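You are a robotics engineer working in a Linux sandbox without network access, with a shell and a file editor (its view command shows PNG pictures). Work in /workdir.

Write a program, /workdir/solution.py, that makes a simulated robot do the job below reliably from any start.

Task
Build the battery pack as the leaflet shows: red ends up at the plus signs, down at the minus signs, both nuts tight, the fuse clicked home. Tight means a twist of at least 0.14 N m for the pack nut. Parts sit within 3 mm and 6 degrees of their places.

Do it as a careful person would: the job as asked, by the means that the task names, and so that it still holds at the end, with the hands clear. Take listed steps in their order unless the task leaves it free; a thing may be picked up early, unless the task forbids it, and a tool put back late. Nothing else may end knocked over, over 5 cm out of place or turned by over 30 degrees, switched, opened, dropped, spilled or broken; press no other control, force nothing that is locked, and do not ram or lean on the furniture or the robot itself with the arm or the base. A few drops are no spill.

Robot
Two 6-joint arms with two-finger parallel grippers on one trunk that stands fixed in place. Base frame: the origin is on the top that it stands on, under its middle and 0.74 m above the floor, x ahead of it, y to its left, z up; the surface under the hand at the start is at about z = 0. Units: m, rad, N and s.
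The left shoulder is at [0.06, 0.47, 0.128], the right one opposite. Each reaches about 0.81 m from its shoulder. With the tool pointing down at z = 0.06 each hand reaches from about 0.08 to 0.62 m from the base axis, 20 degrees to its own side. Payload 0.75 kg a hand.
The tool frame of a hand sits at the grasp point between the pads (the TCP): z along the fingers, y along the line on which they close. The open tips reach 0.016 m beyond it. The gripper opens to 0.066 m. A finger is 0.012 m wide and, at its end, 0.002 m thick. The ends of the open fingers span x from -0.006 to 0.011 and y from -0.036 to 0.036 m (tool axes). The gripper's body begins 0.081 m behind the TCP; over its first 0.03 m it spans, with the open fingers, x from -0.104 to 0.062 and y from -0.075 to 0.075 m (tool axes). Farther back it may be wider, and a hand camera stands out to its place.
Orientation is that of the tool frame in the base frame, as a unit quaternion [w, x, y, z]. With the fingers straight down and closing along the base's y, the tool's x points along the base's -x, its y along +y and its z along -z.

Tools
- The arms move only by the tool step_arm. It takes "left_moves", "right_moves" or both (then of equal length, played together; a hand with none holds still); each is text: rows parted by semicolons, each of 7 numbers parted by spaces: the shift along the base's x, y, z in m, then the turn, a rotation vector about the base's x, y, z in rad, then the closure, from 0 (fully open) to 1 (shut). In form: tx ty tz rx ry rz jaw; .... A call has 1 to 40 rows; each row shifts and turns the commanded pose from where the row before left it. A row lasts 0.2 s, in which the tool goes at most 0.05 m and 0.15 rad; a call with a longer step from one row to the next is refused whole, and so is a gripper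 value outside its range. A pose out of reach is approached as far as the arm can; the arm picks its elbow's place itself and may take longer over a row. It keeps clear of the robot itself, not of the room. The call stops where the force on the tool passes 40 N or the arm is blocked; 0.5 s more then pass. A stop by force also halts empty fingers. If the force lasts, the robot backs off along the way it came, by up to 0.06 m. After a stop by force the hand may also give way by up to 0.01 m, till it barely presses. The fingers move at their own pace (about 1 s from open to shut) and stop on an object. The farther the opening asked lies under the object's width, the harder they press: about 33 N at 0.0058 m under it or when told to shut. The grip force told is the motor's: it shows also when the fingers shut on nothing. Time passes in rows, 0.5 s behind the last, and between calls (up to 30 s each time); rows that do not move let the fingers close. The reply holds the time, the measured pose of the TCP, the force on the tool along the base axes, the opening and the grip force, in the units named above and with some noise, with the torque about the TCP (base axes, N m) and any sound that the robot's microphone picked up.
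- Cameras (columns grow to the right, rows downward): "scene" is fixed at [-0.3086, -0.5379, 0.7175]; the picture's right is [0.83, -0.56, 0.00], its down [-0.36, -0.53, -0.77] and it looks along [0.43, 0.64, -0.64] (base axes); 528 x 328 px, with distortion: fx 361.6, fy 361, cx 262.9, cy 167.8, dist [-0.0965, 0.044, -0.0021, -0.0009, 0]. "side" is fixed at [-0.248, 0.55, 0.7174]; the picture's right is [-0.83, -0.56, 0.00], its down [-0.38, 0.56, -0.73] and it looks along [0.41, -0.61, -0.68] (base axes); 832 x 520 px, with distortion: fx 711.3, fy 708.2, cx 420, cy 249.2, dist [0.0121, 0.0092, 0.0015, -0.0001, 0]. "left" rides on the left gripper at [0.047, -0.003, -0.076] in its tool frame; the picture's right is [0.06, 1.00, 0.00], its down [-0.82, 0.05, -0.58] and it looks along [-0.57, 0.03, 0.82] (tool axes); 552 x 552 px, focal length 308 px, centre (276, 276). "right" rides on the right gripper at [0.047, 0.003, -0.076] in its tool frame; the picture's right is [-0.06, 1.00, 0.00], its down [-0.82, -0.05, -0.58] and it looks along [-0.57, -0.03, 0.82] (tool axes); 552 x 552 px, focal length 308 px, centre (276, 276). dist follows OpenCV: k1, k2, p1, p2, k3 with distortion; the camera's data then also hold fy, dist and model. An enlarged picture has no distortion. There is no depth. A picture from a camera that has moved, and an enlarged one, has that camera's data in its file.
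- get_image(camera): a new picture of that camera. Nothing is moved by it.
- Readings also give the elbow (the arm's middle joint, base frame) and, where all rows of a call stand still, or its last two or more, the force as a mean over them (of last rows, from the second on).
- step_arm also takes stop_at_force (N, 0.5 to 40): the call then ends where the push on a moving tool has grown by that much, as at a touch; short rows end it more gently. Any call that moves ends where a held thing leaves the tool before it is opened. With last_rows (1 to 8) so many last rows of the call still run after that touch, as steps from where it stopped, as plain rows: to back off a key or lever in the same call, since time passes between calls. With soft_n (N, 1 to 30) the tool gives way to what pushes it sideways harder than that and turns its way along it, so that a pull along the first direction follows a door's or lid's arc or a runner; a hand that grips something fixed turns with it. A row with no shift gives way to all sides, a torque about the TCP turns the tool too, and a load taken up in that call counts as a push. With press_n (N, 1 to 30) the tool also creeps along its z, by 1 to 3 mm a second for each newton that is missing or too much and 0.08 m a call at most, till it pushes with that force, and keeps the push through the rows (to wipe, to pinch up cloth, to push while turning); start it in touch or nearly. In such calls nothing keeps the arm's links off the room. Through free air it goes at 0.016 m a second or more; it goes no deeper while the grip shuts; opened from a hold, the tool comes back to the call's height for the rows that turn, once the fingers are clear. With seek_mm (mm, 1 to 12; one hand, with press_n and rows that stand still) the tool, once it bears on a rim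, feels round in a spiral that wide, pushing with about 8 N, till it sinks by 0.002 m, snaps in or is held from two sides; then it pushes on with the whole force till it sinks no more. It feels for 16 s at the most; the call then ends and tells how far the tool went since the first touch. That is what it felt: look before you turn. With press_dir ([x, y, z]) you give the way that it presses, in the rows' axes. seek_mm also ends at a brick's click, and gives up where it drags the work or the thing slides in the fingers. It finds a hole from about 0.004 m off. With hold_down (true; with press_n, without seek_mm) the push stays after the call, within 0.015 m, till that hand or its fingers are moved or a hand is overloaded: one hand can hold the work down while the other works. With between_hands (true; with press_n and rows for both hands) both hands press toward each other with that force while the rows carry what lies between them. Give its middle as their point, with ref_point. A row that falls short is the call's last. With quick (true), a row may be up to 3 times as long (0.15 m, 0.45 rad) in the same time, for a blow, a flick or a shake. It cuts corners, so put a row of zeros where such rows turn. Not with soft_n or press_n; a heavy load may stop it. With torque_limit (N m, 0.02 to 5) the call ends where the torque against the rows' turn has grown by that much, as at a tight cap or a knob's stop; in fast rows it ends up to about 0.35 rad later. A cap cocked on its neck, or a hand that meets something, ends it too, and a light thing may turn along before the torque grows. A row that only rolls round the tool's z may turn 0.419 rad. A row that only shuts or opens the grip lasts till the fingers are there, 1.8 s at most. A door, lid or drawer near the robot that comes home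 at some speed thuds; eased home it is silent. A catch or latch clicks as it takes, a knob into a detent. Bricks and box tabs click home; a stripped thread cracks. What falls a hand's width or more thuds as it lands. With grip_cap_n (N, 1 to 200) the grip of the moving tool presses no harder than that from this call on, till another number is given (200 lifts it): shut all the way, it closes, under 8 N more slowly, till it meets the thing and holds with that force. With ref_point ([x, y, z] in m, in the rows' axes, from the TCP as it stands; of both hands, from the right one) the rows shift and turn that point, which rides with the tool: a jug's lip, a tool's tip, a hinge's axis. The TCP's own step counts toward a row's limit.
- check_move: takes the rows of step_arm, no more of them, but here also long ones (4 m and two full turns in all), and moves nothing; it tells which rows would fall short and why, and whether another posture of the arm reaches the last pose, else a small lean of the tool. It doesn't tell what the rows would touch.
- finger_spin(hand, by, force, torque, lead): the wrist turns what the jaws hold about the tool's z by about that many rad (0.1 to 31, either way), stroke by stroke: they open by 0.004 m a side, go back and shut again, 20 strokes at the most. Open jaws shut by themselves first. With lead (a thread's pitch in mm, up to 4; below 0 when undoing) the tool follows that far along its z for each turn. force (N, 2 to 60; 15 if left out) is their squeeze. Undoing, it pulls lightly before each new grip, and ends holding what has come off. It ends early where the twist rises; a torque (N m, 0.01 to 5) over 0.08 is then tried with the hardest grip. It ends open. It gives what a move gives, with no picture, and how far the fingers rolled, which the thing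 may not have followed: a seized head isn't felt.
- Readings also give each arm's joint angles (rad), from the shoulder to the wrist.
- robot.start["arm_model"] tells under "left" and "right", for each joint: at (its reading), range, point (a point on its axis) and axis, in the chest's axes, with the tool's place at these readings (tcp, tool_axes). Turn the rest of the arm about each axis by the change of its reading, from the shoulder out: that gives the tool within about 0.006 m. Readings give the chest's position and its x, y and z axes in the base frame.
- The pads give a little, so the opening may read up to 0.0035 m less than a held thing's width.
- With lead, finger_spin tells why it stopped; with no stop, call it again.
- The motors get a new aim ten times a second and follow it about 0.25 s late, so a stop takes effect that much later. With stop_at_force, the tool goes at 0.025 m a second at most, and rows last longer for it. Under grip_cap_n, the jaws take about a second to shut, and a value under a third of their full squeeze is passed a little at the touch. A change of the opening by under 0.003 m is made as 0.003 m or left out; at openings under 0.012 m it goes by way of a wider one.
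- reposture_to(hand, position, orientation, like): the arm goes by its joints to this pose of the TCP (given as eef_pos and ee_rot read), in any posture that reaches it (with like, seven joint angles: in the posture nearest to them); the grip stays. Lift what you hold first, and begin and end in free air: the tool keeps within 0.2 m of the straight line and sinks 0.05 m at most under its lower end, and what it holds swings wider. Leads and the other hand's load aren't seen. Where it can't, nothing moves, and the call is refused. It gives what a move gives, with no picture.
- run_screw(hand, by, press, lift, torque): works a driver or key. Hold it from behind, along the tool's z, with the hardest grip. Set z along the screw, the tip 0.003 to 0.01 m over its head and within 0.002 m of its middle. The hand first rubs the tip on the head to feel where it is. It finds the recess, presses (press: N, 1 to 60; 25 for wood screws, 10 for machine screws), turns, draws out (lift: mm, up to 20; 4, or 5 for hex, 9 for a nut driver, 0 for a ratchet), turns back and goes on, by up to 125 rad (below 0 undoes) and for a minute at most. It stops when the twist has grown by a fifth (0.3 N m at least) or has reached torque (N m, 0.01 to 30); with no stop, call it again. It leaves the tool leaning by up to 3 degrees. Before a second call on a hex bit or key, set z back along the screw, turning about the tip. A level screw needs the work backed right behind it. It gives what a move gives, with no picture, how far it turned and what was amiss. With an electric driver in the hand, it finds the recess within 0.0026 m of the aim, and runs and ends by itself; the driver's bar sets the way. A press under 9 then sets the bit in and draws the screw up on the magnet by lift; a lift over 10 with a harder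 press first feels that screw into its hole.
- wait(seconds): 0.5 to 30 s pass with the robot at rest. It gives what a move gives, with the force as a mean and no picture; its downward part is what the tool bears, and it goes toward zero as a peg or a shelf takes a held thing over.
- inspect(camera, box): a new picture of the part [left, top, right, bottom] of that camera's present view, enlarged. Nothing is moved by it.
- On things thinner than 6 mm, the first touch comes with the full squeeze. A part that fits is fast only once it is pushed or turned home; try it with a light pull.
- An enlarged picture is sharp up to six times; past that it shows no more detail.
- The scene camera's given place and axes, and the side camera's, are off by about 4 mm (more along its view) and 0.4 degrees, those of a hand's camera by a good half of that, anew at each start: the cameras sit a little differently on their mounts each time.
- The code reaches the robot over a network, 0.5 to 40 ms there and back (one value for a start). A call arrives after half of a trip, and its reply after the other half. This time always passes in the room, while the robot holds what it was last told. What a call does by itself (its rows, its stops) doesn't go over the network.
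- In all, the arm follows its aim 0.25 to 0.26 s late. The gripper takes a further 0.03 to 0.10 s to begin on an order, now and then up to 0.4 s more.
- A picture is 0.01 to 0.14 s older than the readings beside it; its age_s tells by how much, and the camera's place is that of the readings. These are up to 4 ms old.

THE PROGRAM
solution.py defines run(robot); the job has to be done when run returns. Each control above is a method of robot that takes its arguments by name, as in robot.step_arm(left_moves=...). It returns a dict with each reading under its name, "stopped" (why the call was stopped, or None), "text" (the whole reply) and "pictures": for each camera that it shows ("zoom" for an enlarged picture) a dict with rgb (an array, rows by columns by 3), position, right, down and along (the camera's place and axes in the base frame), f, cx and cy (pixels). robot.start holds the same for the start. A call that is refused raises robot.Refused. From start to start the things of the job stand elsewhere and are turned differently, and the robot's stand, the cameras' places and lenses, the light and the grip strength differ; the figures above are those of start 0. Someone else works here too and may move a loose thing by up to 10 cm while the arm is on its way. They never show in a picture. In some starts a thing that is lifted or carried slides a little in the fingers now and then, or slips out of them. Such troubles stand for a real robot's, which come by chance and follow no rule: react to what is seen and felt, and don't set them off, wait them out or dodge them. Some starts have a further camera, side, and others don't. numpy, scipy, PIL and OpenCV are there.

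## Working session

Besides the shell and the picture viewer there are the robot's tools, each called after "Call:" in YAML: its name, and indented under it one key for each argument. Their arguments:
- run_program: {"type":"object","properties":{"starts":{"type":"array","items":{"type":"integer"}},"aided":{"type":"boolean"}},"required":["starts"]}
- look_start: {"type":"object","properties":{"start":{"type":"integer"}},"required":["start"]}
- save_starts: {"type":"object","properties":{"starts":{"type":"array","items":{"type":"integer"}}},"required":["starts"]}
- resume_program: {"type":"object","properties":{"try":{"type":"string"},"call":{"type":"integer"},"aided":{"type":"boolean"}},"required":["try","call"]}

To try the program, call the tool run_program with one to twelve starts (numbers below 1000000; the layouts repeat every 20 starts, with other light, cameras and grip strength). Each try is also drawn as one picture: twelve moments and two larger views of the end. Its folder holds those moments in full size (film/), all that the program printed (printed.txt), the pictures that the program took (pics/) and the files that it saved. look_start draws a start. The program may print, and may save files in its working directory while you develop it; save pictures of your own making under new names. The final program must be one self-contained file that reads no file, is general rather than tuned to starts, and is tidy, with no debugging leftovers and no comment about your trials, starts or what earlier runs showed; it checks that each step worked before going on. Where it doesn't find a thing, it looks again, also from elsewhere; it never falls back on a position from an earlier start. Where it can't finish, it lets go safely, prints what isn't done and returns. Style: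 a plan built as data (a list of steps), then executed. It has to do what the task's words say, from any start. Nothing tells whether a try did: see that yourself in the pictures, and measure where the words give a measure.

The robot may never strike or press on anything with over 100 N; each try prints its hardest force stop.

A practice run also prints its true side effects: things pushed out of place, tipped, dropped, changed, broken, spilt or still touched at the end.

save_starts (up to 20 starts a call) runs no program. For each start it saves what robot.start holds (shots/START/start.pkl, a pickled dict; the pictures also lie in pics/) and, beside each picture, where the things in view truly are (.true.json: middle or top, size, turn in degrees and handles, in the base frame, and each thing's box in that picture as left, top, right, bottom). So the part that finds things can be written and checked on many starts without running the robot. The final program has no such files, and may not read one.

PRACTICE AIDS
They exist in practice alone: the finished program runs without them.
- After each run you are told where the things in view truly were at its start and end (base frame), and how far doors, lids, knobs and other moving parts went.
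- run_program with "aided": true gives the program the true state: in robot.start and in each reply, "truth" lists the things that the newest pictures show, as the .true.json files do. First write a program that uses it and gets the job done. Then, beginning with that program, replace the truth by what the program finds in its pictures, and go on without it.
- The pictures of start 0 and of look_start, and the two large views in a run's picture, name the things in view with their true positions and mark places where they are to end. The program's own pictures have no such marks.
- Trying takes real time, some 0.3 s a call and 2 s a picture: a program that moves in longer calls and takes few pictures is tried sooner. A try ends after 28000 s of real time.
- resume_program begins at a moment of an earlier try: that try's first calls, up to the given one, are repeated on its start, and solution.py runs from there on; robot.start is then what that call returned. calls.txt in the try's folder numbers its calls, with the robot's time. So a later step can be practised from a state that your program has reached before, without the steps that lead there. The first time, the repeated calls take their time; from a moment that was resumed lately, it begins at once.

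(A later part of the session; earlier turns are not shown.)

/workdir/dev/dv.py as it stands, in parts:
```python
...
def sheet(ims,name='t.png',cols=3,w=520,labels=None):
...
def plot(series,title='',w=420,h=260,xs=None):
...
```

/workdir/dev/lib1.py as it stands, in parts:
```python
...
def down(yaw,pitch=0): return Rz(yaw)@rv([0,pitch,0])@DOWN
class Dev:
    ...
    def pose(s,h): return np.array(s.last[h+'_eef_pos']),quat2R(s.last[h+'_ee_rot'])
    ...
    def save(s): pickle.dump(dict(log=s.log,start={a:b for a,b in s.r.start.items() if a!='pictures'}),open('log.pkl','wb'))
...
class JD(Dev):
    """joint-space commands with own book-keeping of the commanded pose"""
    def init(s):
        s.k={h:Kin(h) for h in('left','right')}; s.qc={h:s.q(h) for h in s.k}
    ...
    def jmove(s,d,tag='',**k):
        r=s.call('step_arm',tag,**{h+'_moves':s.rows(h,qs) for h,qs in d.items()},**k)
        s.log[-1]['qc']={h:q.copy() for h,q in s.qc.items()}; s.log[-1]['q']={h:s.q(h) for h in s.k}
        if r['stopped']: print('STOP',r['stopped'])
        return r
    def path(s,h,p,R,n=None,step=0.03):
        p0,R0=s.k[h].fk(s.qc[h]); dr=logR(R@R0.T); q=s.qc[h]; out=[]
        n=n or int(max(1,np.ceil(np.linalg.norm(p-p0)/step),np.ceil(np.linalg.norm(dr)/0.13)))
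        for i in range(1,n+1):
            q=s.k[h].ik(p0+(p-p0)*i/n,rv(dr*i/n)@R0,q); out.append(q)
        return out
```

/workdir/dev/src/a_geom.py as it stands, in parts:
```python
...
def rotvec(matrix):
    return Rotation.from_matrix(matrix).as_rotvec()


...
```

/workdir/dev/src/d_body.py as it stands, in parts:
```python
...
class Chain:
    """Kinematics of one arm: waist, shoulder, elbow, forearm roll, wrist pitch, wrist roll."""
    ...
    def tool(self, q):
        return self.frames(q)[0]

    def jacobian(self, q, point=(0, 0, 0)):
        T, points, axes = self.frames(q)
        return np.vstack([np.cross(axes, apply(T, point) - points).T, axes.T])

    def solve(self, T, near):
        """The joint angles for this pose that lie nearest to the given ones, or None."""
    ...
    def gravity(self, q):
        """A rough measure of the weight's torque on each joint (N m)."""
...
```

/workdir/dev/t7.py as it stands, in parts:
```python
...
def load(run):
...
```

View /workdir/dev/t.png

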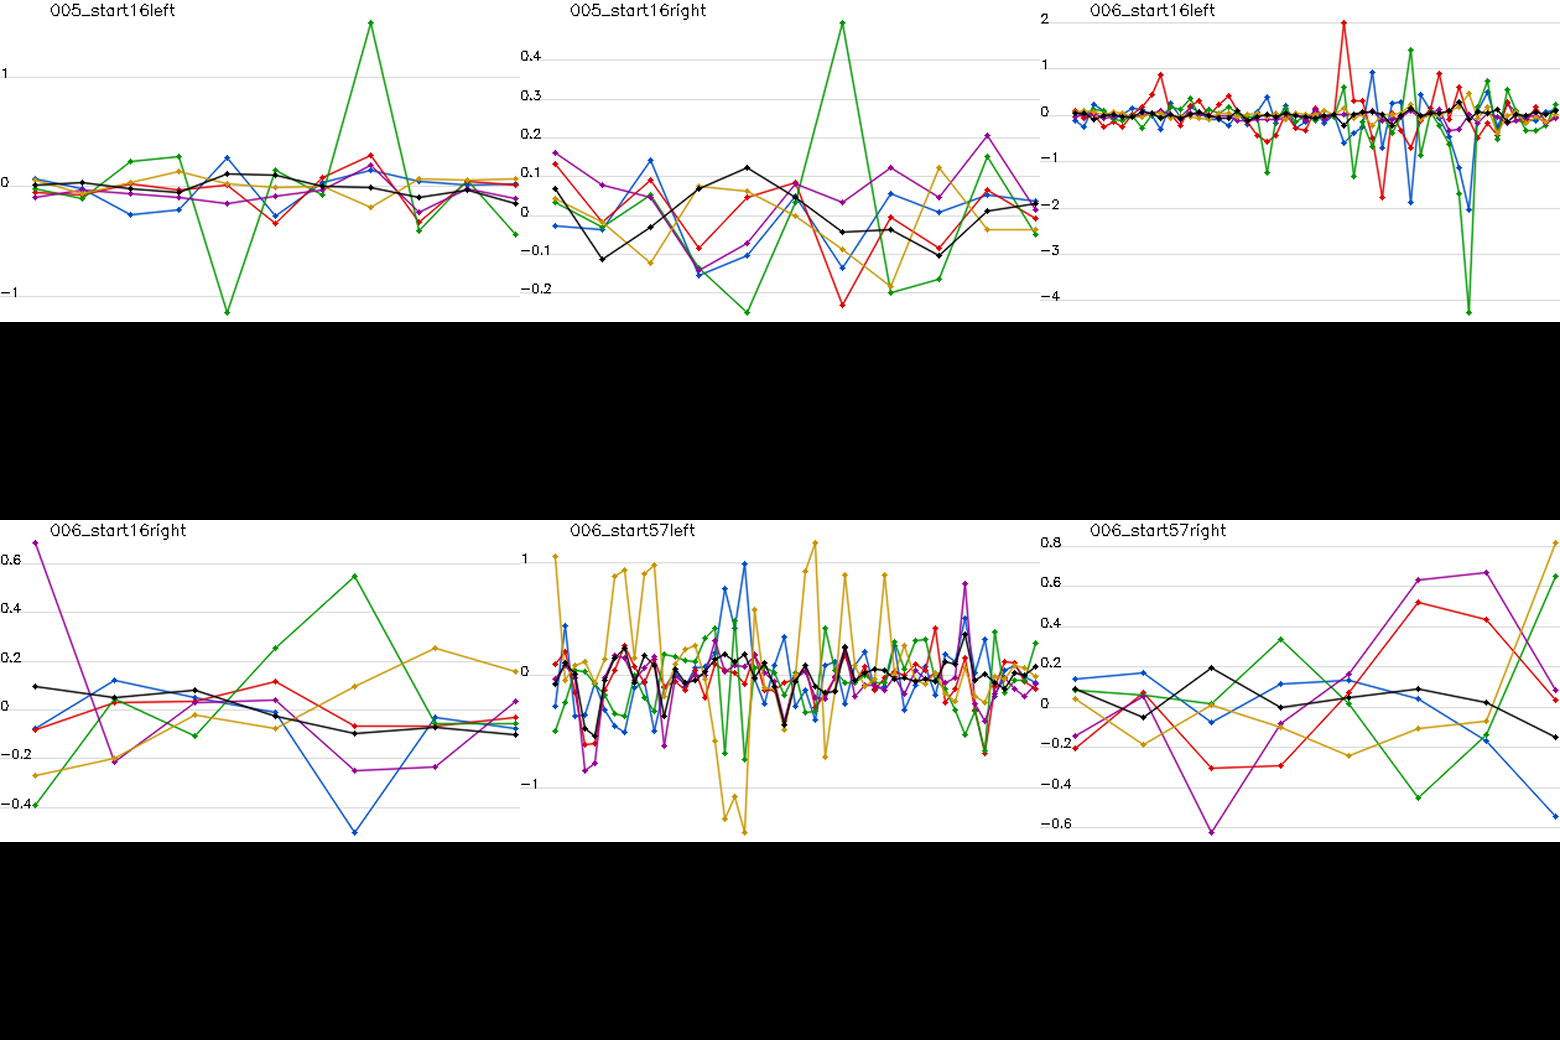

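```bash
cd /workdir/dev && cat > t9.py <<'EOF'
from dv import *
rows=[]
for run in['006_start16','006_start57']:
    L=[l for l in pickle.load(open(f'../runs/{run}/log.pkl','rb'))['log'] if 'qc' in l]
    for h in('left','right'):
        ch=Chain(h); X=[]
        for a,b in zip(L,L[1:]):
            if h+'_moves' not in b['args'] or 'reach' in b['reply']['text']: continue
            X.append((b['q'][h],b['q'][h]-a['q'][h],b['qc'][h]-b['q'][h],ch.gravity(b['q'][h]),b['tag']))
        q,dq,lag,g=[np.array([x[i] for x in X]) for i in range(4)]; tag=np.array([x[4] for x in X])
        print(run,h,len(X))
        for j in range(6):
            ok=(abs(dq[:,j])>0.08*DEG)&(abs(lag).max(1)<4*DEG); s=np.sign(dq[ok,j]); y=lag[ok,j]/DEG
            A=np.c_[np.ones(len(s)),g[ok,j],s,s*abs(g[ok,j])]; w=np.ones(len(s))
            for it in range(8):
                c=np.linalg.solve(A.T@(w[:,None]*A)+1e-4*np.eye(4),A.T@(w*y)); r=y-A@c; w=1/(1+(r/.08)**2)
            print('  j',j,'n',len(s),'c',c.round(3),'g range',g[ok,j].min().round(2),g[ok,j].max().round(2),'mad',{t:np.median(abs(r[tag[ok]==t])).round(3) for t in set(tag[ok])})
            if run=='006_start57' and h=='left' or run=='006_start16' and h=='right':
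                yp=np.where(s>0,y,np.nan); yn=np.where(s<0,y,np.nan); rows.append(plot([yp,yn],f'{h}{j}',xs=g[ok,j] if j not in(0,5) else q[ok,j],w=320,h=320))
sheet(rows,cols=6,w=320)
EOF
python t9.py; python - <<'EOF'
import pickle
L=pickle.load(open('/workdir/runs/006_start16/log.pkl','rb'))['log']
print(L[5]['reply'])
EOF
```

```text
006_start16 left 102
  j 0 n 54 c [-0.02  0.    0.13  0.  ] g range 0.0 0.0 mad {np.str_('rand'): np.float64(0.085), np.str_('go'): np.float64(0.45), np.str_('stair'): np.float64(0.044)}
  j 1 n 44 c [-0.01 -0.05  0.15  0.13] g range 1.73 6.79 mad {np.str_('rand'): np.float64(0.353), np.str_('go'): np.float64(0.175), np.str_('hold'): np.float64(1.52), np.str_('stair'): np.float64(0.123)}
  j 2 n 69 c [-1.43  0.26  6.7  -2.11] g range 2.51 3.26 mad {np.str_('rand'): np.float64(0.383), np.str_('go'): np.float64(0.549), np.str_('hold10'): np.float64(0.22), np.str_('hold'): np.float64(0.393), np.str_('stair'): np.float64(0.196)}
  j 3 n 63 c [0.08 2.98 0.12 5.06] g range -0.35 0.01 mad {np.str_('rand'): np.float64(0.089), np.str_('go'): np.float64(0.68), np.str_('hold'): np.float64(0.086), np.str_('stair'): np.float64(0.164)}
  j 4 n 71 c [ 0.35 -0.37  0.02  5.  ] g range -0.31 0.21 mad {np.str_('rand'): np.float64(0.202), np.str_('go'): np.float64(0.647), np.str_('hold'): np.float64(0.068), np.str_('stair'): np.float64(0.141)}
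  j 5 n 65 c [ 0.05 -0.    0.19 -0.  ] g range -0.0 0.0 mad {np.str_('rand'): np.float64(0.218), np.str_('go'): np.float64(0.629), np.str_('hold'): np.float64(0.103), np.str_('stair'): np.float64(0.093)}
006_start16 right 102
  j 0 n 63 c [0.41 0.   0.03 0.  ] g range 0.0 0.0 mad {np.str_('rand'): np.float64(0.151), np.str_('go'): np.float64(0.312), np.str_('hold10'): np.float64(0.128), np.str_('stair'): np.float64(0.061)}
  j 1 n 47 c [ 1.18 -0.15  1.57 -0.21] g range 1.75 6.49 mad {np.str_('rand'): np.float64(0.371), np.str_('go'): np.float64(0.384), np.str_('hold'): np.float64(0.198), np.str_('stair'): np.float64(0.125)}
  j 2 n 69 c [ 1.67 -0.56  5.26 -1.63] g range 2.54 3.26 mad {np.str_('rand'): np.float64(0.146), np.str_('go'): np.float64(0.64), np.str_('hold10'): np.float64(0.273), np.str_('hold'): np.float64(0.46), np.str_('stair'): np.float64(0.141)}
  j 3 n 62 c [-0.67 -0.54 -0.05  6.54] g range -0.36 0.0 mad {np.str_('rand'): np.float64(0.094), np.str_('go'): np.float64(0.499), np.str_('hold'): np.float64(0.075), np.str_('stair'): np.float64(0.065)}
  j 4 n 69 c [-0.64 -5.45  0.15 -0.19] g range -0.3 0.2 mad {np.str_('rand'): np.float64(0.142), np.str_('go'): np.float64(0.534), np.str_('hold10'): np.float64(0.213), np.str_('hold'): np.float64(0.06), np.str_('stair'): np.float64(0.127)}
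  j 5 n 78 c [ 0.52 -0.    0.12  0.  ] g range -0.0 0.0 mad {np.str_('rand'): np.float64(0.194), np.str_('go'): np.float64(0.579), np.str_('hold10'): np.float64(0.064), np.str_('hold'): np.float64(0.129), np.str_('stair'): np.float64(0.105)}
006_start57 left 102
  j 0 n 59 c [0.03 0.   0.13 0.  ] g range 0.0 0.0 mad {np.str_('rand'): np.float64(0.087), np.str_('go'): np.float64(0.277), np.str_('stair'): np.float64(0.075)}
  j 1 n 46 c [-0.18  0.01 -0.08  0.18] g range 1.55 6.36 mad {np.str_('rand'): np.float64(0.204), np.str_('go'): np.float64(0.333), np.str_('hold10'): np.float64(0.167), np.str_('hold'): np.float64(0.388), np.str_('stair'): np.float64(0.143)}
  j 2 n 67 c [12.61 -4.34 -4.12  1.44] g range 2.58 3.27 mad {np.str_('rand'): np.float64(0.12), np.str_('go'): np.float64(0.812), np.str_('hold10'): np.float64(0.19), np.str_('hold'): np.float64(0.391), np.str_('stair'): np.float64(0.14)}
  j 3 n 65 c [-0.18  3.38  0.09  4.81] g range -0.36 0.01 mad {np.str_('rand'): np.float64(0.077), np.str_('go'): np.float64(0.47), np.str_('hold10'): np.float64(0.201), np.str_('hold'): np.float64(0.017), np.str_('stair'): np.float64(0.12)}
  j 4 n 70 c [ 0.17 -9.53  0.08 -0.35] g range -0.29 0.21 mad {np.str_('rand'): np.float64(0.157), np.str_('go'): np.float64(0.623), np.str_('hold10'): np.float64(0.005), np.str_('hold'): np.float64(0.28), np.str_('stair'): np.float64(0.224)}
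  j 5 n 75 c [ 0.06 -0.    0.15 -0.  ] g range -0.0 0.0 mad {np.str_('rand'): np.float64(0.187), np.str_('go'): np.float64(0.158), np.str_('hold10'): np.float64(0.643), np.str_('stair'): np.float64(0.113)}
006_start57 right 102
  j 0 n 59 c [0.33 0.   0.07 0.  ] g range 0.0 0.0 mad {np.str_('rand'): np.float64(0.084), np.str_('go'): np.float64(0.224), np.str_('stair'): np.float64(0.072)}
  j 1 n 50 c [ 0.42 -0.08  1.37 -0.14] g range 1.8 6.63 mad {np.str_('rand'): np.float64(0.262), np.str_('go'): np.float64(0.286), np.str_('hold10'): np.float64(0.221), np.str_('hold'): np.float64(0.297), np.str_('stair'): np.float64(0.052)}
  j 2 n 67 c [ 2.77 -0.91  3.05 -0.87] g range 2.59 3.27 mad {np.str_('rand'): np.float64(0.131), np.str_('go'): np.float64(0.424), np.str_('hold10'): np.float64(0.224), np.str_('hold'): np.float64(0.206), np.str_('stair'): np.float64(0.104)}
  j 3 n 64 c [-0.5   0.67 -0.04  8.34] g range -0.33 0.01 mad {np.str_('rand'): np.float64(0.092), np.str_('go'): np.float64(0.523), np.str_('stair'): np.float64(0.095)}
  j 4 n 71 c [-0.51 -3.49  0.28 -2.33] g range -0.3 0.22 mad {np.str_('rand'): np.float64(0.123), np.str_('go'): np.float64(0.452), np.str_('hold10'): np.float64(0.241), np.str_('hold'): np.float64(0.463), np.str_('stair'): np.float64(0.112)}
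  j 5 n 72 c [ 0.28  0.    0.09 -0.  ] g range -0.0 0.0 mad {np.str_('rand'): np.float64(0.172), np.str_('go'): np.float64(0.253), np.str_('hold10'): np.float64(0.517), np.str_('hold'): np.float64(0.254), np.str_('stair'): np.float64(0.135)}
{'stopped': None, 'text': "time: 6.5\nleft_eef_pos: [0.2369, -0.0007, 0.1518]\nleft_ee_rot: [-0.002, 0.245, 0.969, -0.002]\nleft_force: [1.1, 1.8, 0.5]\nleft_torque: [-0.03, -0.03, 0.0]\nleft_gripper_width: 0.0661\nleft_grasp_force: 0.1\nleft_joint angles: [1.21, 0.529, 0.0, 1.061, 0.005, 1.552, 0.712]\nleft_elbow: [0.1319, 0.28, 0.357]\nright_eef_pos: [0.2477, -0.2007, 0.1596]\nright_ee_rot: [-0.011, -0.244, 0.97, 0.003]\nright_force: [0.4, -1.1, -3.2]\nright_torque: [0.13, -0.15, 0.03]\nright_gripper_width: 0.0661\nright_grasp_force: 0.1\nright_joint angles: [0.951, -0.066, 0.0, 1.88, 0.019, 1.34, 0.452]\nright_elbow: [0.083, -0.438, 0.4311]\nleft joints allow a turn about the tool's z of: [3.665, -2.269]\nright joints allow a turn about the tool's z of: [2.618, -3.491]\nchest position: [-0.0, 0.0, 0.1279]\nchest axes: [[1.0, 0.0, 0.0], [0.0, 1.0, 0.0], [0.0, 0.0, 1.0]]", 'time': 6.5, 'left_eef_pos': [0.2369, -0.0007, 0.1518], 'left_ee_rot': [-0.002, 0.245, 0.969, -0.002], 'left_force': [1.1, 1.8, 0.5], 'left_torque': [-0.03, -0.03, 0.0], 'left_gripper_width': 0.0661, 'left_grasp_force': 0.1, 'left_joint angles': [1.21, 0.529, 0.0, 1.061, 0.005, 1.552, 0.712], 'left_elbow': [0.1319, 0.28, 0.357], 'right_eef_pos': [0.2477, -0.2007, 0.1596], 'right_ee_rot': [-0.011, -0.244, 0.97, 0.003], 'right_force': [0.4, -1.1, -3.2], 'right_torque': [0.13, -0.15, 0.03], 'right_gripper_width': 0.0661, 'right_grasp_force': 0.1, 'right_joint angles': [0.951, -0.066, 0.0, 1.88, 0.019, 1.34, 0.452], 'right_elbow': [0.083, -0.438, 0.4311], "left joints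 allow a turn about the tool's z of": [3.665, -2.269], "right joints allow a turn about the tool's z of": [2.618, -3.491], 'chest position': [-0.0, 0.0, 0.1279], 'chest axes': [[1.0, 0.0, 0.0], [0.0, 1.0, 0.0], [0.0, 0.0, 1.0]], 'truth': [{'name': 'cell holder', 'centre': [0.238, -0.002, 0.047], 'size': [0.124, 0.06, 0.094], 'yaw': 115.0, 'tilt': 0, 'foot_top_z': [0.0, 0.094]}, {'name': 'pack cell', 'centre': [0.149, 0.137, 0.033], 'size': [0.018, 0.018, 0.065], 'yaw': 110.0, 'tilt': 0, 'foot_top_z': [0.0, 0.065]}, {'name': 'pack cell', 'centre': [0.264, 0.133, 0.037], 'size': [0.018, 0.018, 0.065], 'yaw': -138.0, 'tilt': 0, 'foot_top_z': [0.004, 0.069]}, {'name': 'pack cell', 'centre': [0.224, 0.229, 0.037], 'size': [0.018, 0.018, 0.065], 'yaw': -63.0, 'tilt': 0, 'foot_top_z': [0.004, 0.069]}, {'name': 'pack cell', 'centre': [0.275, 0.255, 0.037], 'size': [0.018, 0.018, 0.065], 'yaw': -90.0, 'tilt': 0, 'foot_top_z': [0.004, 0.069]}, {'name': 'pack cell', 'centre': [0.261, 0.222, 0.037], 'size': [0.018, 0.018, 0.065], 'yaw': -18.0, 'tilt': 0, 'foot_top_z': [0.004, 0.069]}, {'name': 'pack cell', 'centre': [0.365, 0.262, 0.009], 'size': [0.018, 0.018, 0.065], 'yaw': -92.0, 'tilt': 90, 'foot_top_z': [-0.002, 0.021]}, {'name': 'contact plate', 'centre': [0.3, -0.205, 0.009], 'size': [0.124, 0.054, 0.01], 'yaw': -87.0, 'tilt': 0, 'foot_top_z': [0.004, 0.014]}, {'name': 'protection board', 'centre': [0.267, -0.243, 0.019], 'size': [0.124, 0.042, 0.013], 'yaw': 109.0, 'tilt': 3, 'foot_top_z': [0.012, 0.027]}, {'name': 'blade fuse', 'centre': [0.171, -0.263, 0.014], 'size': [0.019, 0.005, 0.02], 'yaw': -87.0, 'tilt': 0, 'foot_top_z': [0.004, 0.024]}, {'name': 'pack nut', 'centre': [0.165, -0.158, 0.011], 'size': [0.02, 0.02, 0.013], 'yaw': -87.0, 'tilt': 0, 'foot_top_z': [0.004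, 0.017]}, {'name': 'pack nut', 'centre': [0.201, -0.21, 0.011], 'size': [0.02, 0.02, 0.013], 'yaw': -81.0, 'tilt': 0, 'foot_top_z': [0.004, 0.017]}, {'name': 'lid tray', 'centre': [0.24, -0.209, 0.008], 'size': [0.18, 0.21, 0.016], 'yaw': -87.0, 'tilt': 0, 'foot_top_z': [0.0, 0.016]}, {'name': 'cell tray', 'centre': [0.24, 0.205, 0.009], 'size': [0.17, 0.16, 0.018], 'yaw': -90.0, 'tilt': 0, 'foot_top_z': [0.0, 0.018]}, {'name': 'battery pack leaflet', 'centre': [0.495, 0.094, 0.133], 'size': [0.42, 0.193, 0.265], 'yaw': -91.0, 'tilt': 0, 'foot_top_z': [0.0, 0.265]}], 'pictures': {}}
```

View /workdir/dev/t.png

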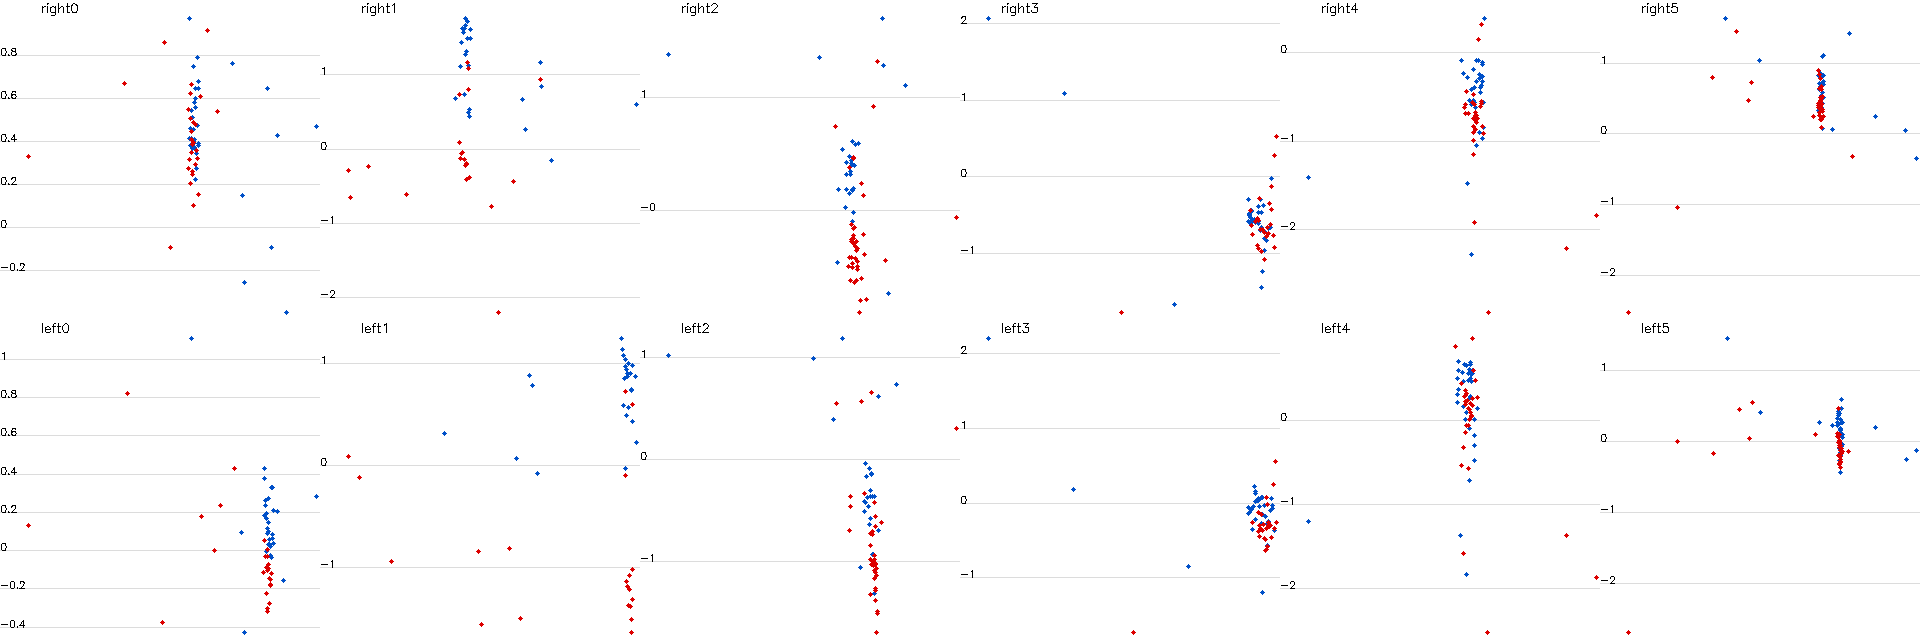

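```bash
cd /workdir/dev && cat > t9.py <<'EOF'
from dv import *
rows=[]
run='006_start57'
L=[l for l in pickle.load(open(f'../runs/{run}/log.pkl','rb'))['log'] if 'qc' in l]
h='left'; ch=Chain(h)
L=[l for l in L if l['tag']!='go']
q=np.array([l['q'][h] for l in L])/DEG; qc=np.array([l['qc'][h] for l in L])/DEG
tau=np.array([ch.jacobian(l['q'][h]).T@np.r_[l['state'][h+'_force'],l['state'][h+'_torque']] for l in L])
for j in range(6): rows.append(plot([qc[:,j]-qc[0,j],q[:,j]-qc[0,j]],f'q{j}',w=640,h=250))
for j in range(6): rows.append(plot([qc[:,j]-q[:,j],-tau[:,j]*[.5,.3,.3,1,1,1][j]],f'lag, tau {j}',w=640,h=250))
cv2.imwrite('t.png',np.vstack([np.hstack(rows[i:i+3]) for i in range(0,12,3)]))
EOF
python t9.py; cat ../runs/007_start6/printed.txt | head -80
```

```text
zero
[[ 0.   0.   0.   0.   0.   0. ]
 [ 0.  -0.2 -0.2 -0.3 -0.5 -0.6]
 [ 0.   0.   0.2  0.2  0.3  0.3]
 [ 0.   0.   0.   0.  -0.1 -0.1]
 [ 0.   0.  -0.1 -0.1 -0.1 -0.1]
 [ 0.  -0.3 -0.3 -0.4 -0.4 -0.4]
 [ 0.  -0.1 -0.1 -0.2 -0.2 -0.3]
 [ 0.   0.1  0.1  0.1  0.1  0.1]] std [0.0, 0.16, 0.11, 0.06, 0.05, 0.0, 0.05, 0.07, 0.0, 0.0, 0.0, 0.05]
tiny
[[ 0.   0.1  0.1  0.1  0.1  0.1  0.2  0.2  0.2  0.2]
 [ 0.  -0.1 -0.2 -0.3 -0.4 -0.5 -0.5 -0.6 -0.7 -0.8]
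 [ 0.   0.1  0.1  0.1  0.1  0.1  0.3  0.3  0.2  0.2]
 [ 0.   0.   0.   0.   0.   0.   0.  -0.1 -0.1 -0.1]
 [ 0.   0.   0.   0.   0.   0.   0.   0.   0.   0. ]
 [ 0.   0.   0.   0.   0.  -0.1 -0.1 -0.1 -0.1 -0.1]
 [ 0.  -0.1 -0.1 -0.1 -0.2 -0.2 -0.2 -0.3 -0.3 -0.3]
 [ 0.   0.1  0.1  0.1  0.2  0.2  0.2  0.2  0.2  0.2]] std [0.05, 0.22, 0.08, 0.05, 0.0, 0.04, 0.05, 0.08, 0.05, 0.06, 0.0, 0.05]
0.3mm updown
[[ 0.   0.1  0.1  0.2  0.2  0.3  0.3  0.4  0.4  0.4]
 [ 0.  -0.1 -0.1 -0.1 -0.1 -0.1 -0.2 -0.2 -0.2 -0.4]
 [ 0.   0.   0.  -0.1 -0.2 -0.3 -0.3 -0.4 -0.4 -0.6]
 [ 0.   0.   0.   0.   0.   0.   0.   0.   0.   0. ]
 [ 0.   0.   0.   0.   0.   0.   0.   0.   0.   0. ]
 [ 0.   0.   0.1 -0.3 -0.4 -0.4 -0.5 -0.5 -0.5 -0.5]
 [ 0.   0.1  0.1  0.5  0.7  0.8  0.8  0.8  0.8  0.7]
 [ 0.   0.   0.2  0.3  0.7  0.8  0.9  0.9  0.9  1. ]] std [0.12, 0.09, 0.19, 0.0, 0.0, 0.0, 0.22, 0.28, 0.35, 0.05, 0.05, 0.05]
10mm updown
[[ 0.  -0.7 -0.2 -0.3 -0.1 -0.2 -0.2 -0.3  0.   0. ]
 [ 0.   1.2  0.9  1.   0.6  0.8  0.8  1.1 -0.1 -0.1]
 [ 0.  -2.6 -3.3 -3.7 -3.7 -3.3 -3.3 -3.6 -2.  -2.4]
 [ 0.   0.2  0.1  0.1  0.   0.1  0.1  0.1  0.   0. ]
 [ 0.   0.  -0.1  0.   0.  -0.1 -0.1  0.  -0.1 -0.1]
 [ 0.   0.1 -0.6 -0.7 -0.8 -1.5 -1.3 -1.4 -1.  -1. ]
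 [ 0.   0.2 -0.5 -0.3  0.1 -0.4 -0.6 -0.6  0.1 -0.2]
 [ 0.   0.  -1.8 -0.7 -0.4 -1.7 -1.  -1.4 -0.1 -0.7]] std [0.2, 0.45, 0.58, 0.07, 0.06, 0.0, 0.46, 0.29, 0.62, 0.04, 0.0, 0.0]
10mm updown hold
[[ 0.   0.2  0.4  0.9  0.5  0.4 -0.1  0.2  0.1  0.2]
 [ 0.  -0.3 -0.6 -1.1 -0.8 -0.4  0.1 -0.2  0.2  0. ]
 [ 0.   0.1  0.9  1.3  0.8 -0.1 -1.4 -0.6 -1.1 -0.9]
 [ 0.  -0.1 -0.1 -0.1 -0.1  0.   0.1  0.1  0.1  0.1]
 [ 0.   0.   0.  -0.1  0.   0.   0.1 -0.   0.1  0.1]
 [ 0.  -0.1 -0.1 -0.2  0.3  0.3  0.5  0.2  0.5  0.3]
 [ 0.  -0.1 -0.1 -0.2  0.2 -0.1  0.4  0.3  0.7  0.3]
 [ 0.   0.1  0.7  0.5  1.6  1.6  2.3  1.4  2.5  2.2]] std [0.27, 0.41, 0.91, 0.11, 0.07, 0.0, 0.25, 0.28, 0.8, 0.07, 0.08, 0.03]
20mm updown slow
[[ 0.  -0.1  0.7 -0.2 -0.2  0.   0.  -0.1]
 [ 0.   0.2 -1.   0.3  0.7  0.  -0.2 -0.1]
 [ 0.   0.1  2.3  0.5 -0.3  0.2  0.6  0.6]
 [ 0.   0.1 -0.2  0.1  0.1  0.   0.   0. ]
 [ 0.   0.  -0.1  0.   0.1  0.  -0.1 -0.1]
 [ 0.  -0.1 -0.4 -0.6 -0.5 -0.5 -0.4 -0.3]
 [ 0.   0.1  0.  -0.2  0.1  0.2  0.2  0.3]
 [ 0.   0.3 -0.1  0.   0.5  0.3  1.3  0.8]] std [0.29, 0.49, 0.77, 0.11, 0.08, 0.0, 0.15, 0.15, 0.45, 0.08, 0.05, 0.05]
circle
[[ 0.   0.8  0.2  0.5  0.7  0.1  0.8 -0.6  1.2  1.4]
 [ 0.   1.3  0.7  0.9  0.   0.6 -0.7  0.3  0.5  0.6]
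 [ 0.  -0.4  0.   0.1  1.2  0.9  2.3 -0.1  1.5  0.4]
 [ 0.   0.1  0.1  0.1  0.   0.1 -0.1  0.1  0.   0. ]
 [ 0.   0.1  0.1  0.1  0.   0.1  0.   0.1  0.   0. ]
 [ 0.   0.5  0.3  0.   0.8  0.5  0.   0.2  2.1  2.3]
 [ 0.   0.5  0.5  0.1 -0.1  0.3  0.3  0.8  0.4  0.4]
 [ 0.  -0.9  0.1  0.1 -1.1 -0.3  0.   0.  -0.1 -0.4]] std [0.57, 0.54, 0.83, 0.08, 0.06, 0.0, 0.82, 0.24, 0.41, 0.05, 0.05, 0.03]
real 135.80657625198364 66
```

View /workdir/dev/t.png

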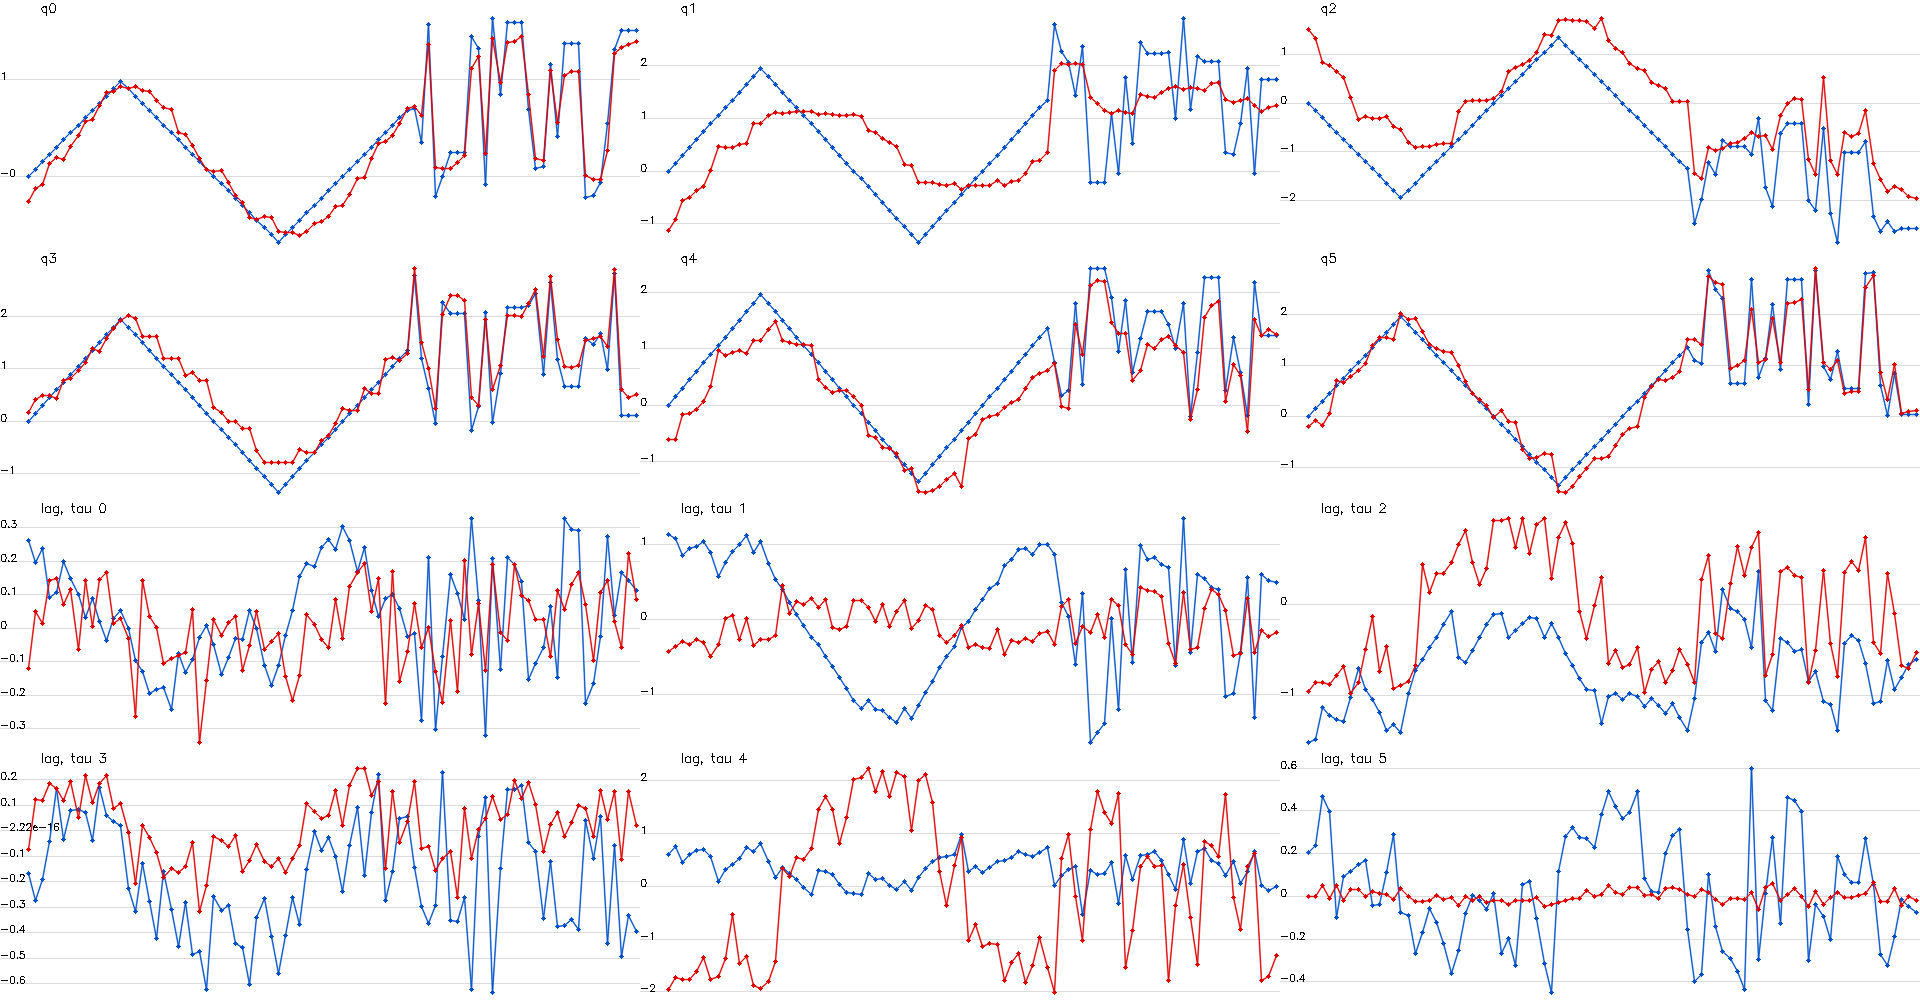

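```bash
cd /workdir/dev && cat > e4.py <<'EOF'
def run(robot):
    d=JD(robot); d.init(); t0=time.time(); np.set_printoptions(precision=2,suppress=True,linewidth=200)
    d.jmove({'right':d.path('right',np.array([0.22,-0.12,0.2]),down(0.5))},'go')
    d.jmove({'left':d.path('left',np.array([0.22,0.12,0.2]),down(-0.5))},'go')
    q0=dict(d.qc); v=np.radians([1,1.6,-1.2,1,1,1])*2
    def test(name,calls,n,**k):
        o=[]
        for i in range(n):
            for j,shares in enumerate(calls):
                d.jmove({h:[q0[h]-v*s for s in shares] for h in d.k},name,**(k if j==len(calls)-1 else {}))
            o.append(np.concatenate([np.r_[np.degrees(q0[h]-d.q(h)),d.pose(h)[0]*1e3] for h in d.k]))
        o=np.array(o)[1:]; print(name,'t',d.last['time']); print('  mean',o.mean(0)[[0,1,2,3,4,5,9,10,11,12,13,14]]); print('  std ',o.std(0))
    geo=[.5,.25,.125,.06,.03,.015,.007,.003,0]
    if robot.start['left_eef_pos'][1]>0.22:
        test('one',[[2,2,2,0]],9)
        test('one hold',[[2,2,2,0,0,0,0]],9)
        test('geo',[[2,2,2]+geo],9)
        test('geo2',[[2,2,2],geo],9)
    else:
        test('lin tiny',[[2,2,2,.3,.3,.3]+list(np.linspace(.3,0,31))],7)
        test('stopforce',[[2,2,2],[1,0]],9,stop_at_force=35)
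        test('lin small',[[2,2,2,.6]+list(np.linspace(.5,0,11))],9)
    print('real',time.time()-t0,len(d.log))
    d.save()
EOF
cat lib1.py e4.py > ../solution.py
```

```text
(no output)
```

Call:
run_program:
  starts: [6,12]

```text
start 6: the program ran to its end; ended at 91 s after 47 calls; force stops 0; side effects: none; picture: runs/008_start6/film.png
truly, at the start (base frame, m): cell holder middle [0.231, 0.053, 0.047], turned -35.0 degrees; pack cell middle [0.205, 0.305, 0.037], turned -90.0 degrees; pack cell middle [0.205, 0.255, 0.037], turned -90.0 degrees; pack cell middle [0.3, 0.255, 0.037], turned 166.0 degrees; pack cell middle [0.304, 0.322, 0.037], turned -29.0 degrees; pack cell middle [0.241, 0.207, 0.037], turned -25.0 degrees; pack cell middle [0.306, 0.209, 0.037], turned -176.0 degrees; contact plate middle [0.3, -0.14, 0.009], turned -90.0 degrees; protection board middle [0.28, -0.227, 0.014], turned -162.0 degrees; blade fuse middle [0.168, -0.19, 0.014], turned -90.0 degrees; pack nut middle [0.188, -0.126, 0.011], turned 78.0 degrees; pack nut middle [0.236, -0.159, 0.011], turned -169.0 degrees; lid tray middle [0.24, -0.14, 0.008], turned -90.0 degrees; battery pack leaflet middle [0.482, 0.123, 0.133], turned -93.0 degrees; cell tray middle [0.24, 0.255, 0.009], turned -90.0 degrees
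truly, at the end (base frame, m): cell holder middle [0.231, 0.053, 0.047], turned -35.0 degrees; pack cell middle [0.205, 0.305, 0.037], turned -90.0 degrees; pack cell middle [0.205, 0.255, 0.037], turned -90.0 degrees; pack cell middle [0.3, 0.255, 0.037], turned 166.0 degrees; pack cell middle [0.304, 0.322, 0.037], turned -29.0 degrees; pack cell middle [0.241, 0.207, 0.037], turned -25.0 degrees; pack cell middle [0.306, 0.209, 0.037], turned -176.0 degrees; contact plate middle [0.3, -0.14, 0.009], turned -90.0 degrees; protection board middle [0.28, -0.227, 0.014], turned -162.0 degrees; blade fuse middle [0.168, -0.19, 0.014], turned -90.0 degrees; pack nut middle [0.188, -0.126, 0.011], turned 78.0 degrees; pack nut middle [0.236, -0.159, 0.011], turned -169.0 degrees; lid tray middle [0.24, -0.14, 0.008], turned -90.0 degrees; cell tray middle [0.24, 0.255, 0.009], turned -90.0 degrees; battery pack leaflet middle [0.482, 0.123, 0.133], turned -93.0 degrees
one t 16.1
  mean [ 0.17  1.05 -1.67  0.32  1.17  0.19  0.42  1.39 -0.25 -0.15 -0.36  0.49]
  std  [0.1  0.17 0.3  0.13 0.28 0.19 0.51 0.8  1.01 0.18 0.18 0.18 0.09 0.18 0.25 0.85 0.93 0.99]
one hold t 33.5
  mean [ 0.07  0.61 -0.74  0.22  0.52 -0.02  0.4   1.37 -0.35 -0.19 -0.24  0.49]
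  std  [0.09 0.3  0.49 0.09 0.31 0.14 0.79 1.24 0.73 0.17 0.26 0.49 0.1  0.27 0.19 1.11 1.2  0.98]
geo t 59.8
  mean [ 0.02  0.9  -1.    0.27  0.5   0.08  0.27  1.36 -0.43 -0.09 -0.13  0.55]
  std  [0.07 0.11 0.16 0.12 0.14 0.08 0.49 0.76 0.41 0.05 0.15 0.14 0.05 0.15 0.08 0.23 0.49 0.72]
geo2 t 91.0
  mean [ 0.05  1.16 -1.36  0.39  0.59  0.27  0.29  1.55 -0.67 -0.01 -0.25  0.66]
  std  [0.09 0.11 0.12 0.1  0.08 0.1  0.47 0.66 0.45 0.08 0.11 0.07 0.14 0.18 0.06 0.43 0.46 0.53]
real 141.78434538841248 47

start 12: the program ran to its end; ended at 123 s after 36 calls; force stops 0; side effects: none; picture: runs/008_start12/film.png
truly, at the start (base frame, m): cell holder middle [0.251, 0.017, 0.047], turned 121.0 degrees; pack cell middle [0.233, 0.259, 0.037], turned 110.0 degrees; pack cell middle [0.281, 0.254, 0.037], turned -84.0 degrees; pack cell middle [0.292, 0.194, 0.037], turned -179.0 degrees; pack cell middle [0.395, 0.283, 0.033], turned -115.0 degrees; pack cell middle [0.379, 0.223, 0.033], turned 54.0 degrees; pack cell middle [0.316, 0.236, 0.037], turned 91.0 degrees; contact plate middle [0.349, -0.188, 0.009], turned -87.0 degrees; protection board middle [0.281, -0.134, 0.018], turned 142.0 degrees; blade fuse middle [0.22, -0.245, 0.014], turned -87.0 degrees; pack nut middle [0.195, -0.119, 0.011], turned 162.0 degrees; pack nut middle [0.217, -0.19, 0.011], turned -87.0 degrees; lid tray middle [0.289, -0.191, 0.008], turned -87.0 degrees; battery pack leaflet middle [0.546, 0.054, 0.133], turned -91.0 degrees; cell tray middle [0.29, 0.205, 0.009], turned -90.0 degrees
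truly, at the end (base frame, m): cell holder middle [0.251, 0.017, 0.047], turned 121.0 degrees; pack cell middle [0.233, 0.259, 0.037], turned 110.0 degrees; pack cell middle [0.281, 0.254, 0.037], turned -84.0 degrees; pack cell middle [0.292, 0.194, 0.037], turned -179.0 degrees; pack cell middle [0.395, 0.283, 0.033], turned -115.0 degrees; pack cell middle [0.379, 0.223, 0.033], turned 54.0 degrees; pack cell middle [0.316, 0.236, 0.037], turned 91.0 degrees; contact plate middle [0.349, -0.188, 0.009], turned -87.0 degrees; protection board middle [0.281, -0.134, 0.018], turned 142.0 degrees; blade fuse middle [0.22, -0.245, 0.014], turned -87.0 degrees; pack nut middle [0.195, -0.119, 0.011], turned 162.0 degrees; pack nut middle [0.217, -0.19, 0.011], turned -87.0 degrees; cell tray middle [0.29, 0.205, 0.009], turned -90.0 degrees; lid tray middle [0.289, -0.191, 0.008], turned -87.0 degrees; battery pack leaflet middle [0.546, 0.054, 0.133], turned -91.0 degrees
lin tiny t 59.2
  mean [-0.31  2.08 -2.78 -0.    0.67 -0.04 -0.13  2.44 -2.08 -0.11  0.05  0.07]
  std  [0.2  0.51 0.71 0.07 0.07 0.14 2.35 2.49 0.68 0.22 0.48 0.67 0.15 0.12 0.22 2.38 2.37 0.77]
stopforce t 90.8
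  mean [-0.71  3.04 -4.18  0.39  0.93 -0.35 -0.56  3.13 -3.47  0.16  0.43 -0.2 ]
  std  [0.11 0.14 0.17 0.11 0.13 0.17 0.51 0.77 0.65 0.11 0.15 0.17 0.09 0.2  0.19 0.84 0.46 0.84]
lin small t 122.9
  mean [-0.66  3.23 -4.17  0.26  0.8  -0.42 -0.45  3.49 -3.48  0.13  0.08 -0.17]
  std  [0.08 0.2  0.18 0.17 0.17 0.17 0.53 0.73 0.7  0.07 0.17 0.15 0.08 0.17 0.07 0.51 0.67 0.99]
real 173.3715696334839 36
```

```bash
cd /workdir/dev && sed -n 5,6p ../runs/008_start12/calls.txt | cut -c1-400; cat > t9.py <<'EOF'
from dv import *
from kin import quat2R
rows=[]
for run in('008_start6','008_start12'):
  L=[l for l in pickle.load(open(f'../runs/{run}/log.pkl','rb'))['log'] if 'qc' in l and l['tag']!='go']
  L=[l for l in L if np.allclose(l['qc']['left'],L[0]['qc']['left'])]
  for h in('left','right'):
    ch=Chain(h); T0=ch.tool(L[0]['qc'][h])
    E=np.array([np.r_[(ch.tool(l['q'][h])[:3,3]-T0[:3,3])*1e3,np.degrees(rotvec(ch.tool(l['q'][h])[:3,:3]@T0[:3,:3].T))] for l in L])
    rows+=[plot(list(E.T[:3]),run+h+' pos',w=480,h=300),plot(list(E.T[3:]),'rot',w=480,h=300)]
cv2.imwrite('t.png',np.vstack([np.hstack(rows[i:i+4]) for i in range(0,8,4)]))
print(L[1]['args']['left_moves'][:900])
EOF
python t9.py
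```

```text
5 27.3 s step_arm
6 35.3 s step_arm
0.0297945 0.0302516 0.0175130 -0.0525551 -0.1077855 -0.0065604 0.0000000;0.0000000 0.0000000 0.0000000 0.0000000 0.0000000 0.0000000 0.0000000;0.0000000 0.0000000 0.0000000 0.0000000 0.0000000 0.0000000 0.0000000;-0.0250660 -0.0259385 -0.0148336 0.0437195 0.0921079 0.0056986 0.0000000;0.0000000 0.0000000 0.0000000 0.0000000 0.0000000 0.0000000 0.0000000;0.0000000 0.0000000 0.0000000 0.0000000 0.0000000 0.0000000 0.0000000;0.0000000 0.0000000 0.0000000 0.0000000 0.0000000 0.0000000 0.0000000;-0.0001562 -0.0001451 -0.0000890 0.0002890 0.0005257 0.0000276 0.0000000;-0.0001563 -0.0001450 -0.0000891 0.0002894 0.0005255 0.0000275 0.0000000;-0.0001564 -0.0001449 -0.0000891 0.0002897 0.0005254 0.0000275 0.0000000;-0.0001565 -0.0001448 -0.0000891 0.0002901 0.0005252 0.0000274 0.0000000;-0.0001566 -0.0001447 -0.0000891 0.0002905 0.0005250 0.0000273 0.0000000;-0.0001567 -0.0001447 -0.0000891 0.0002
```

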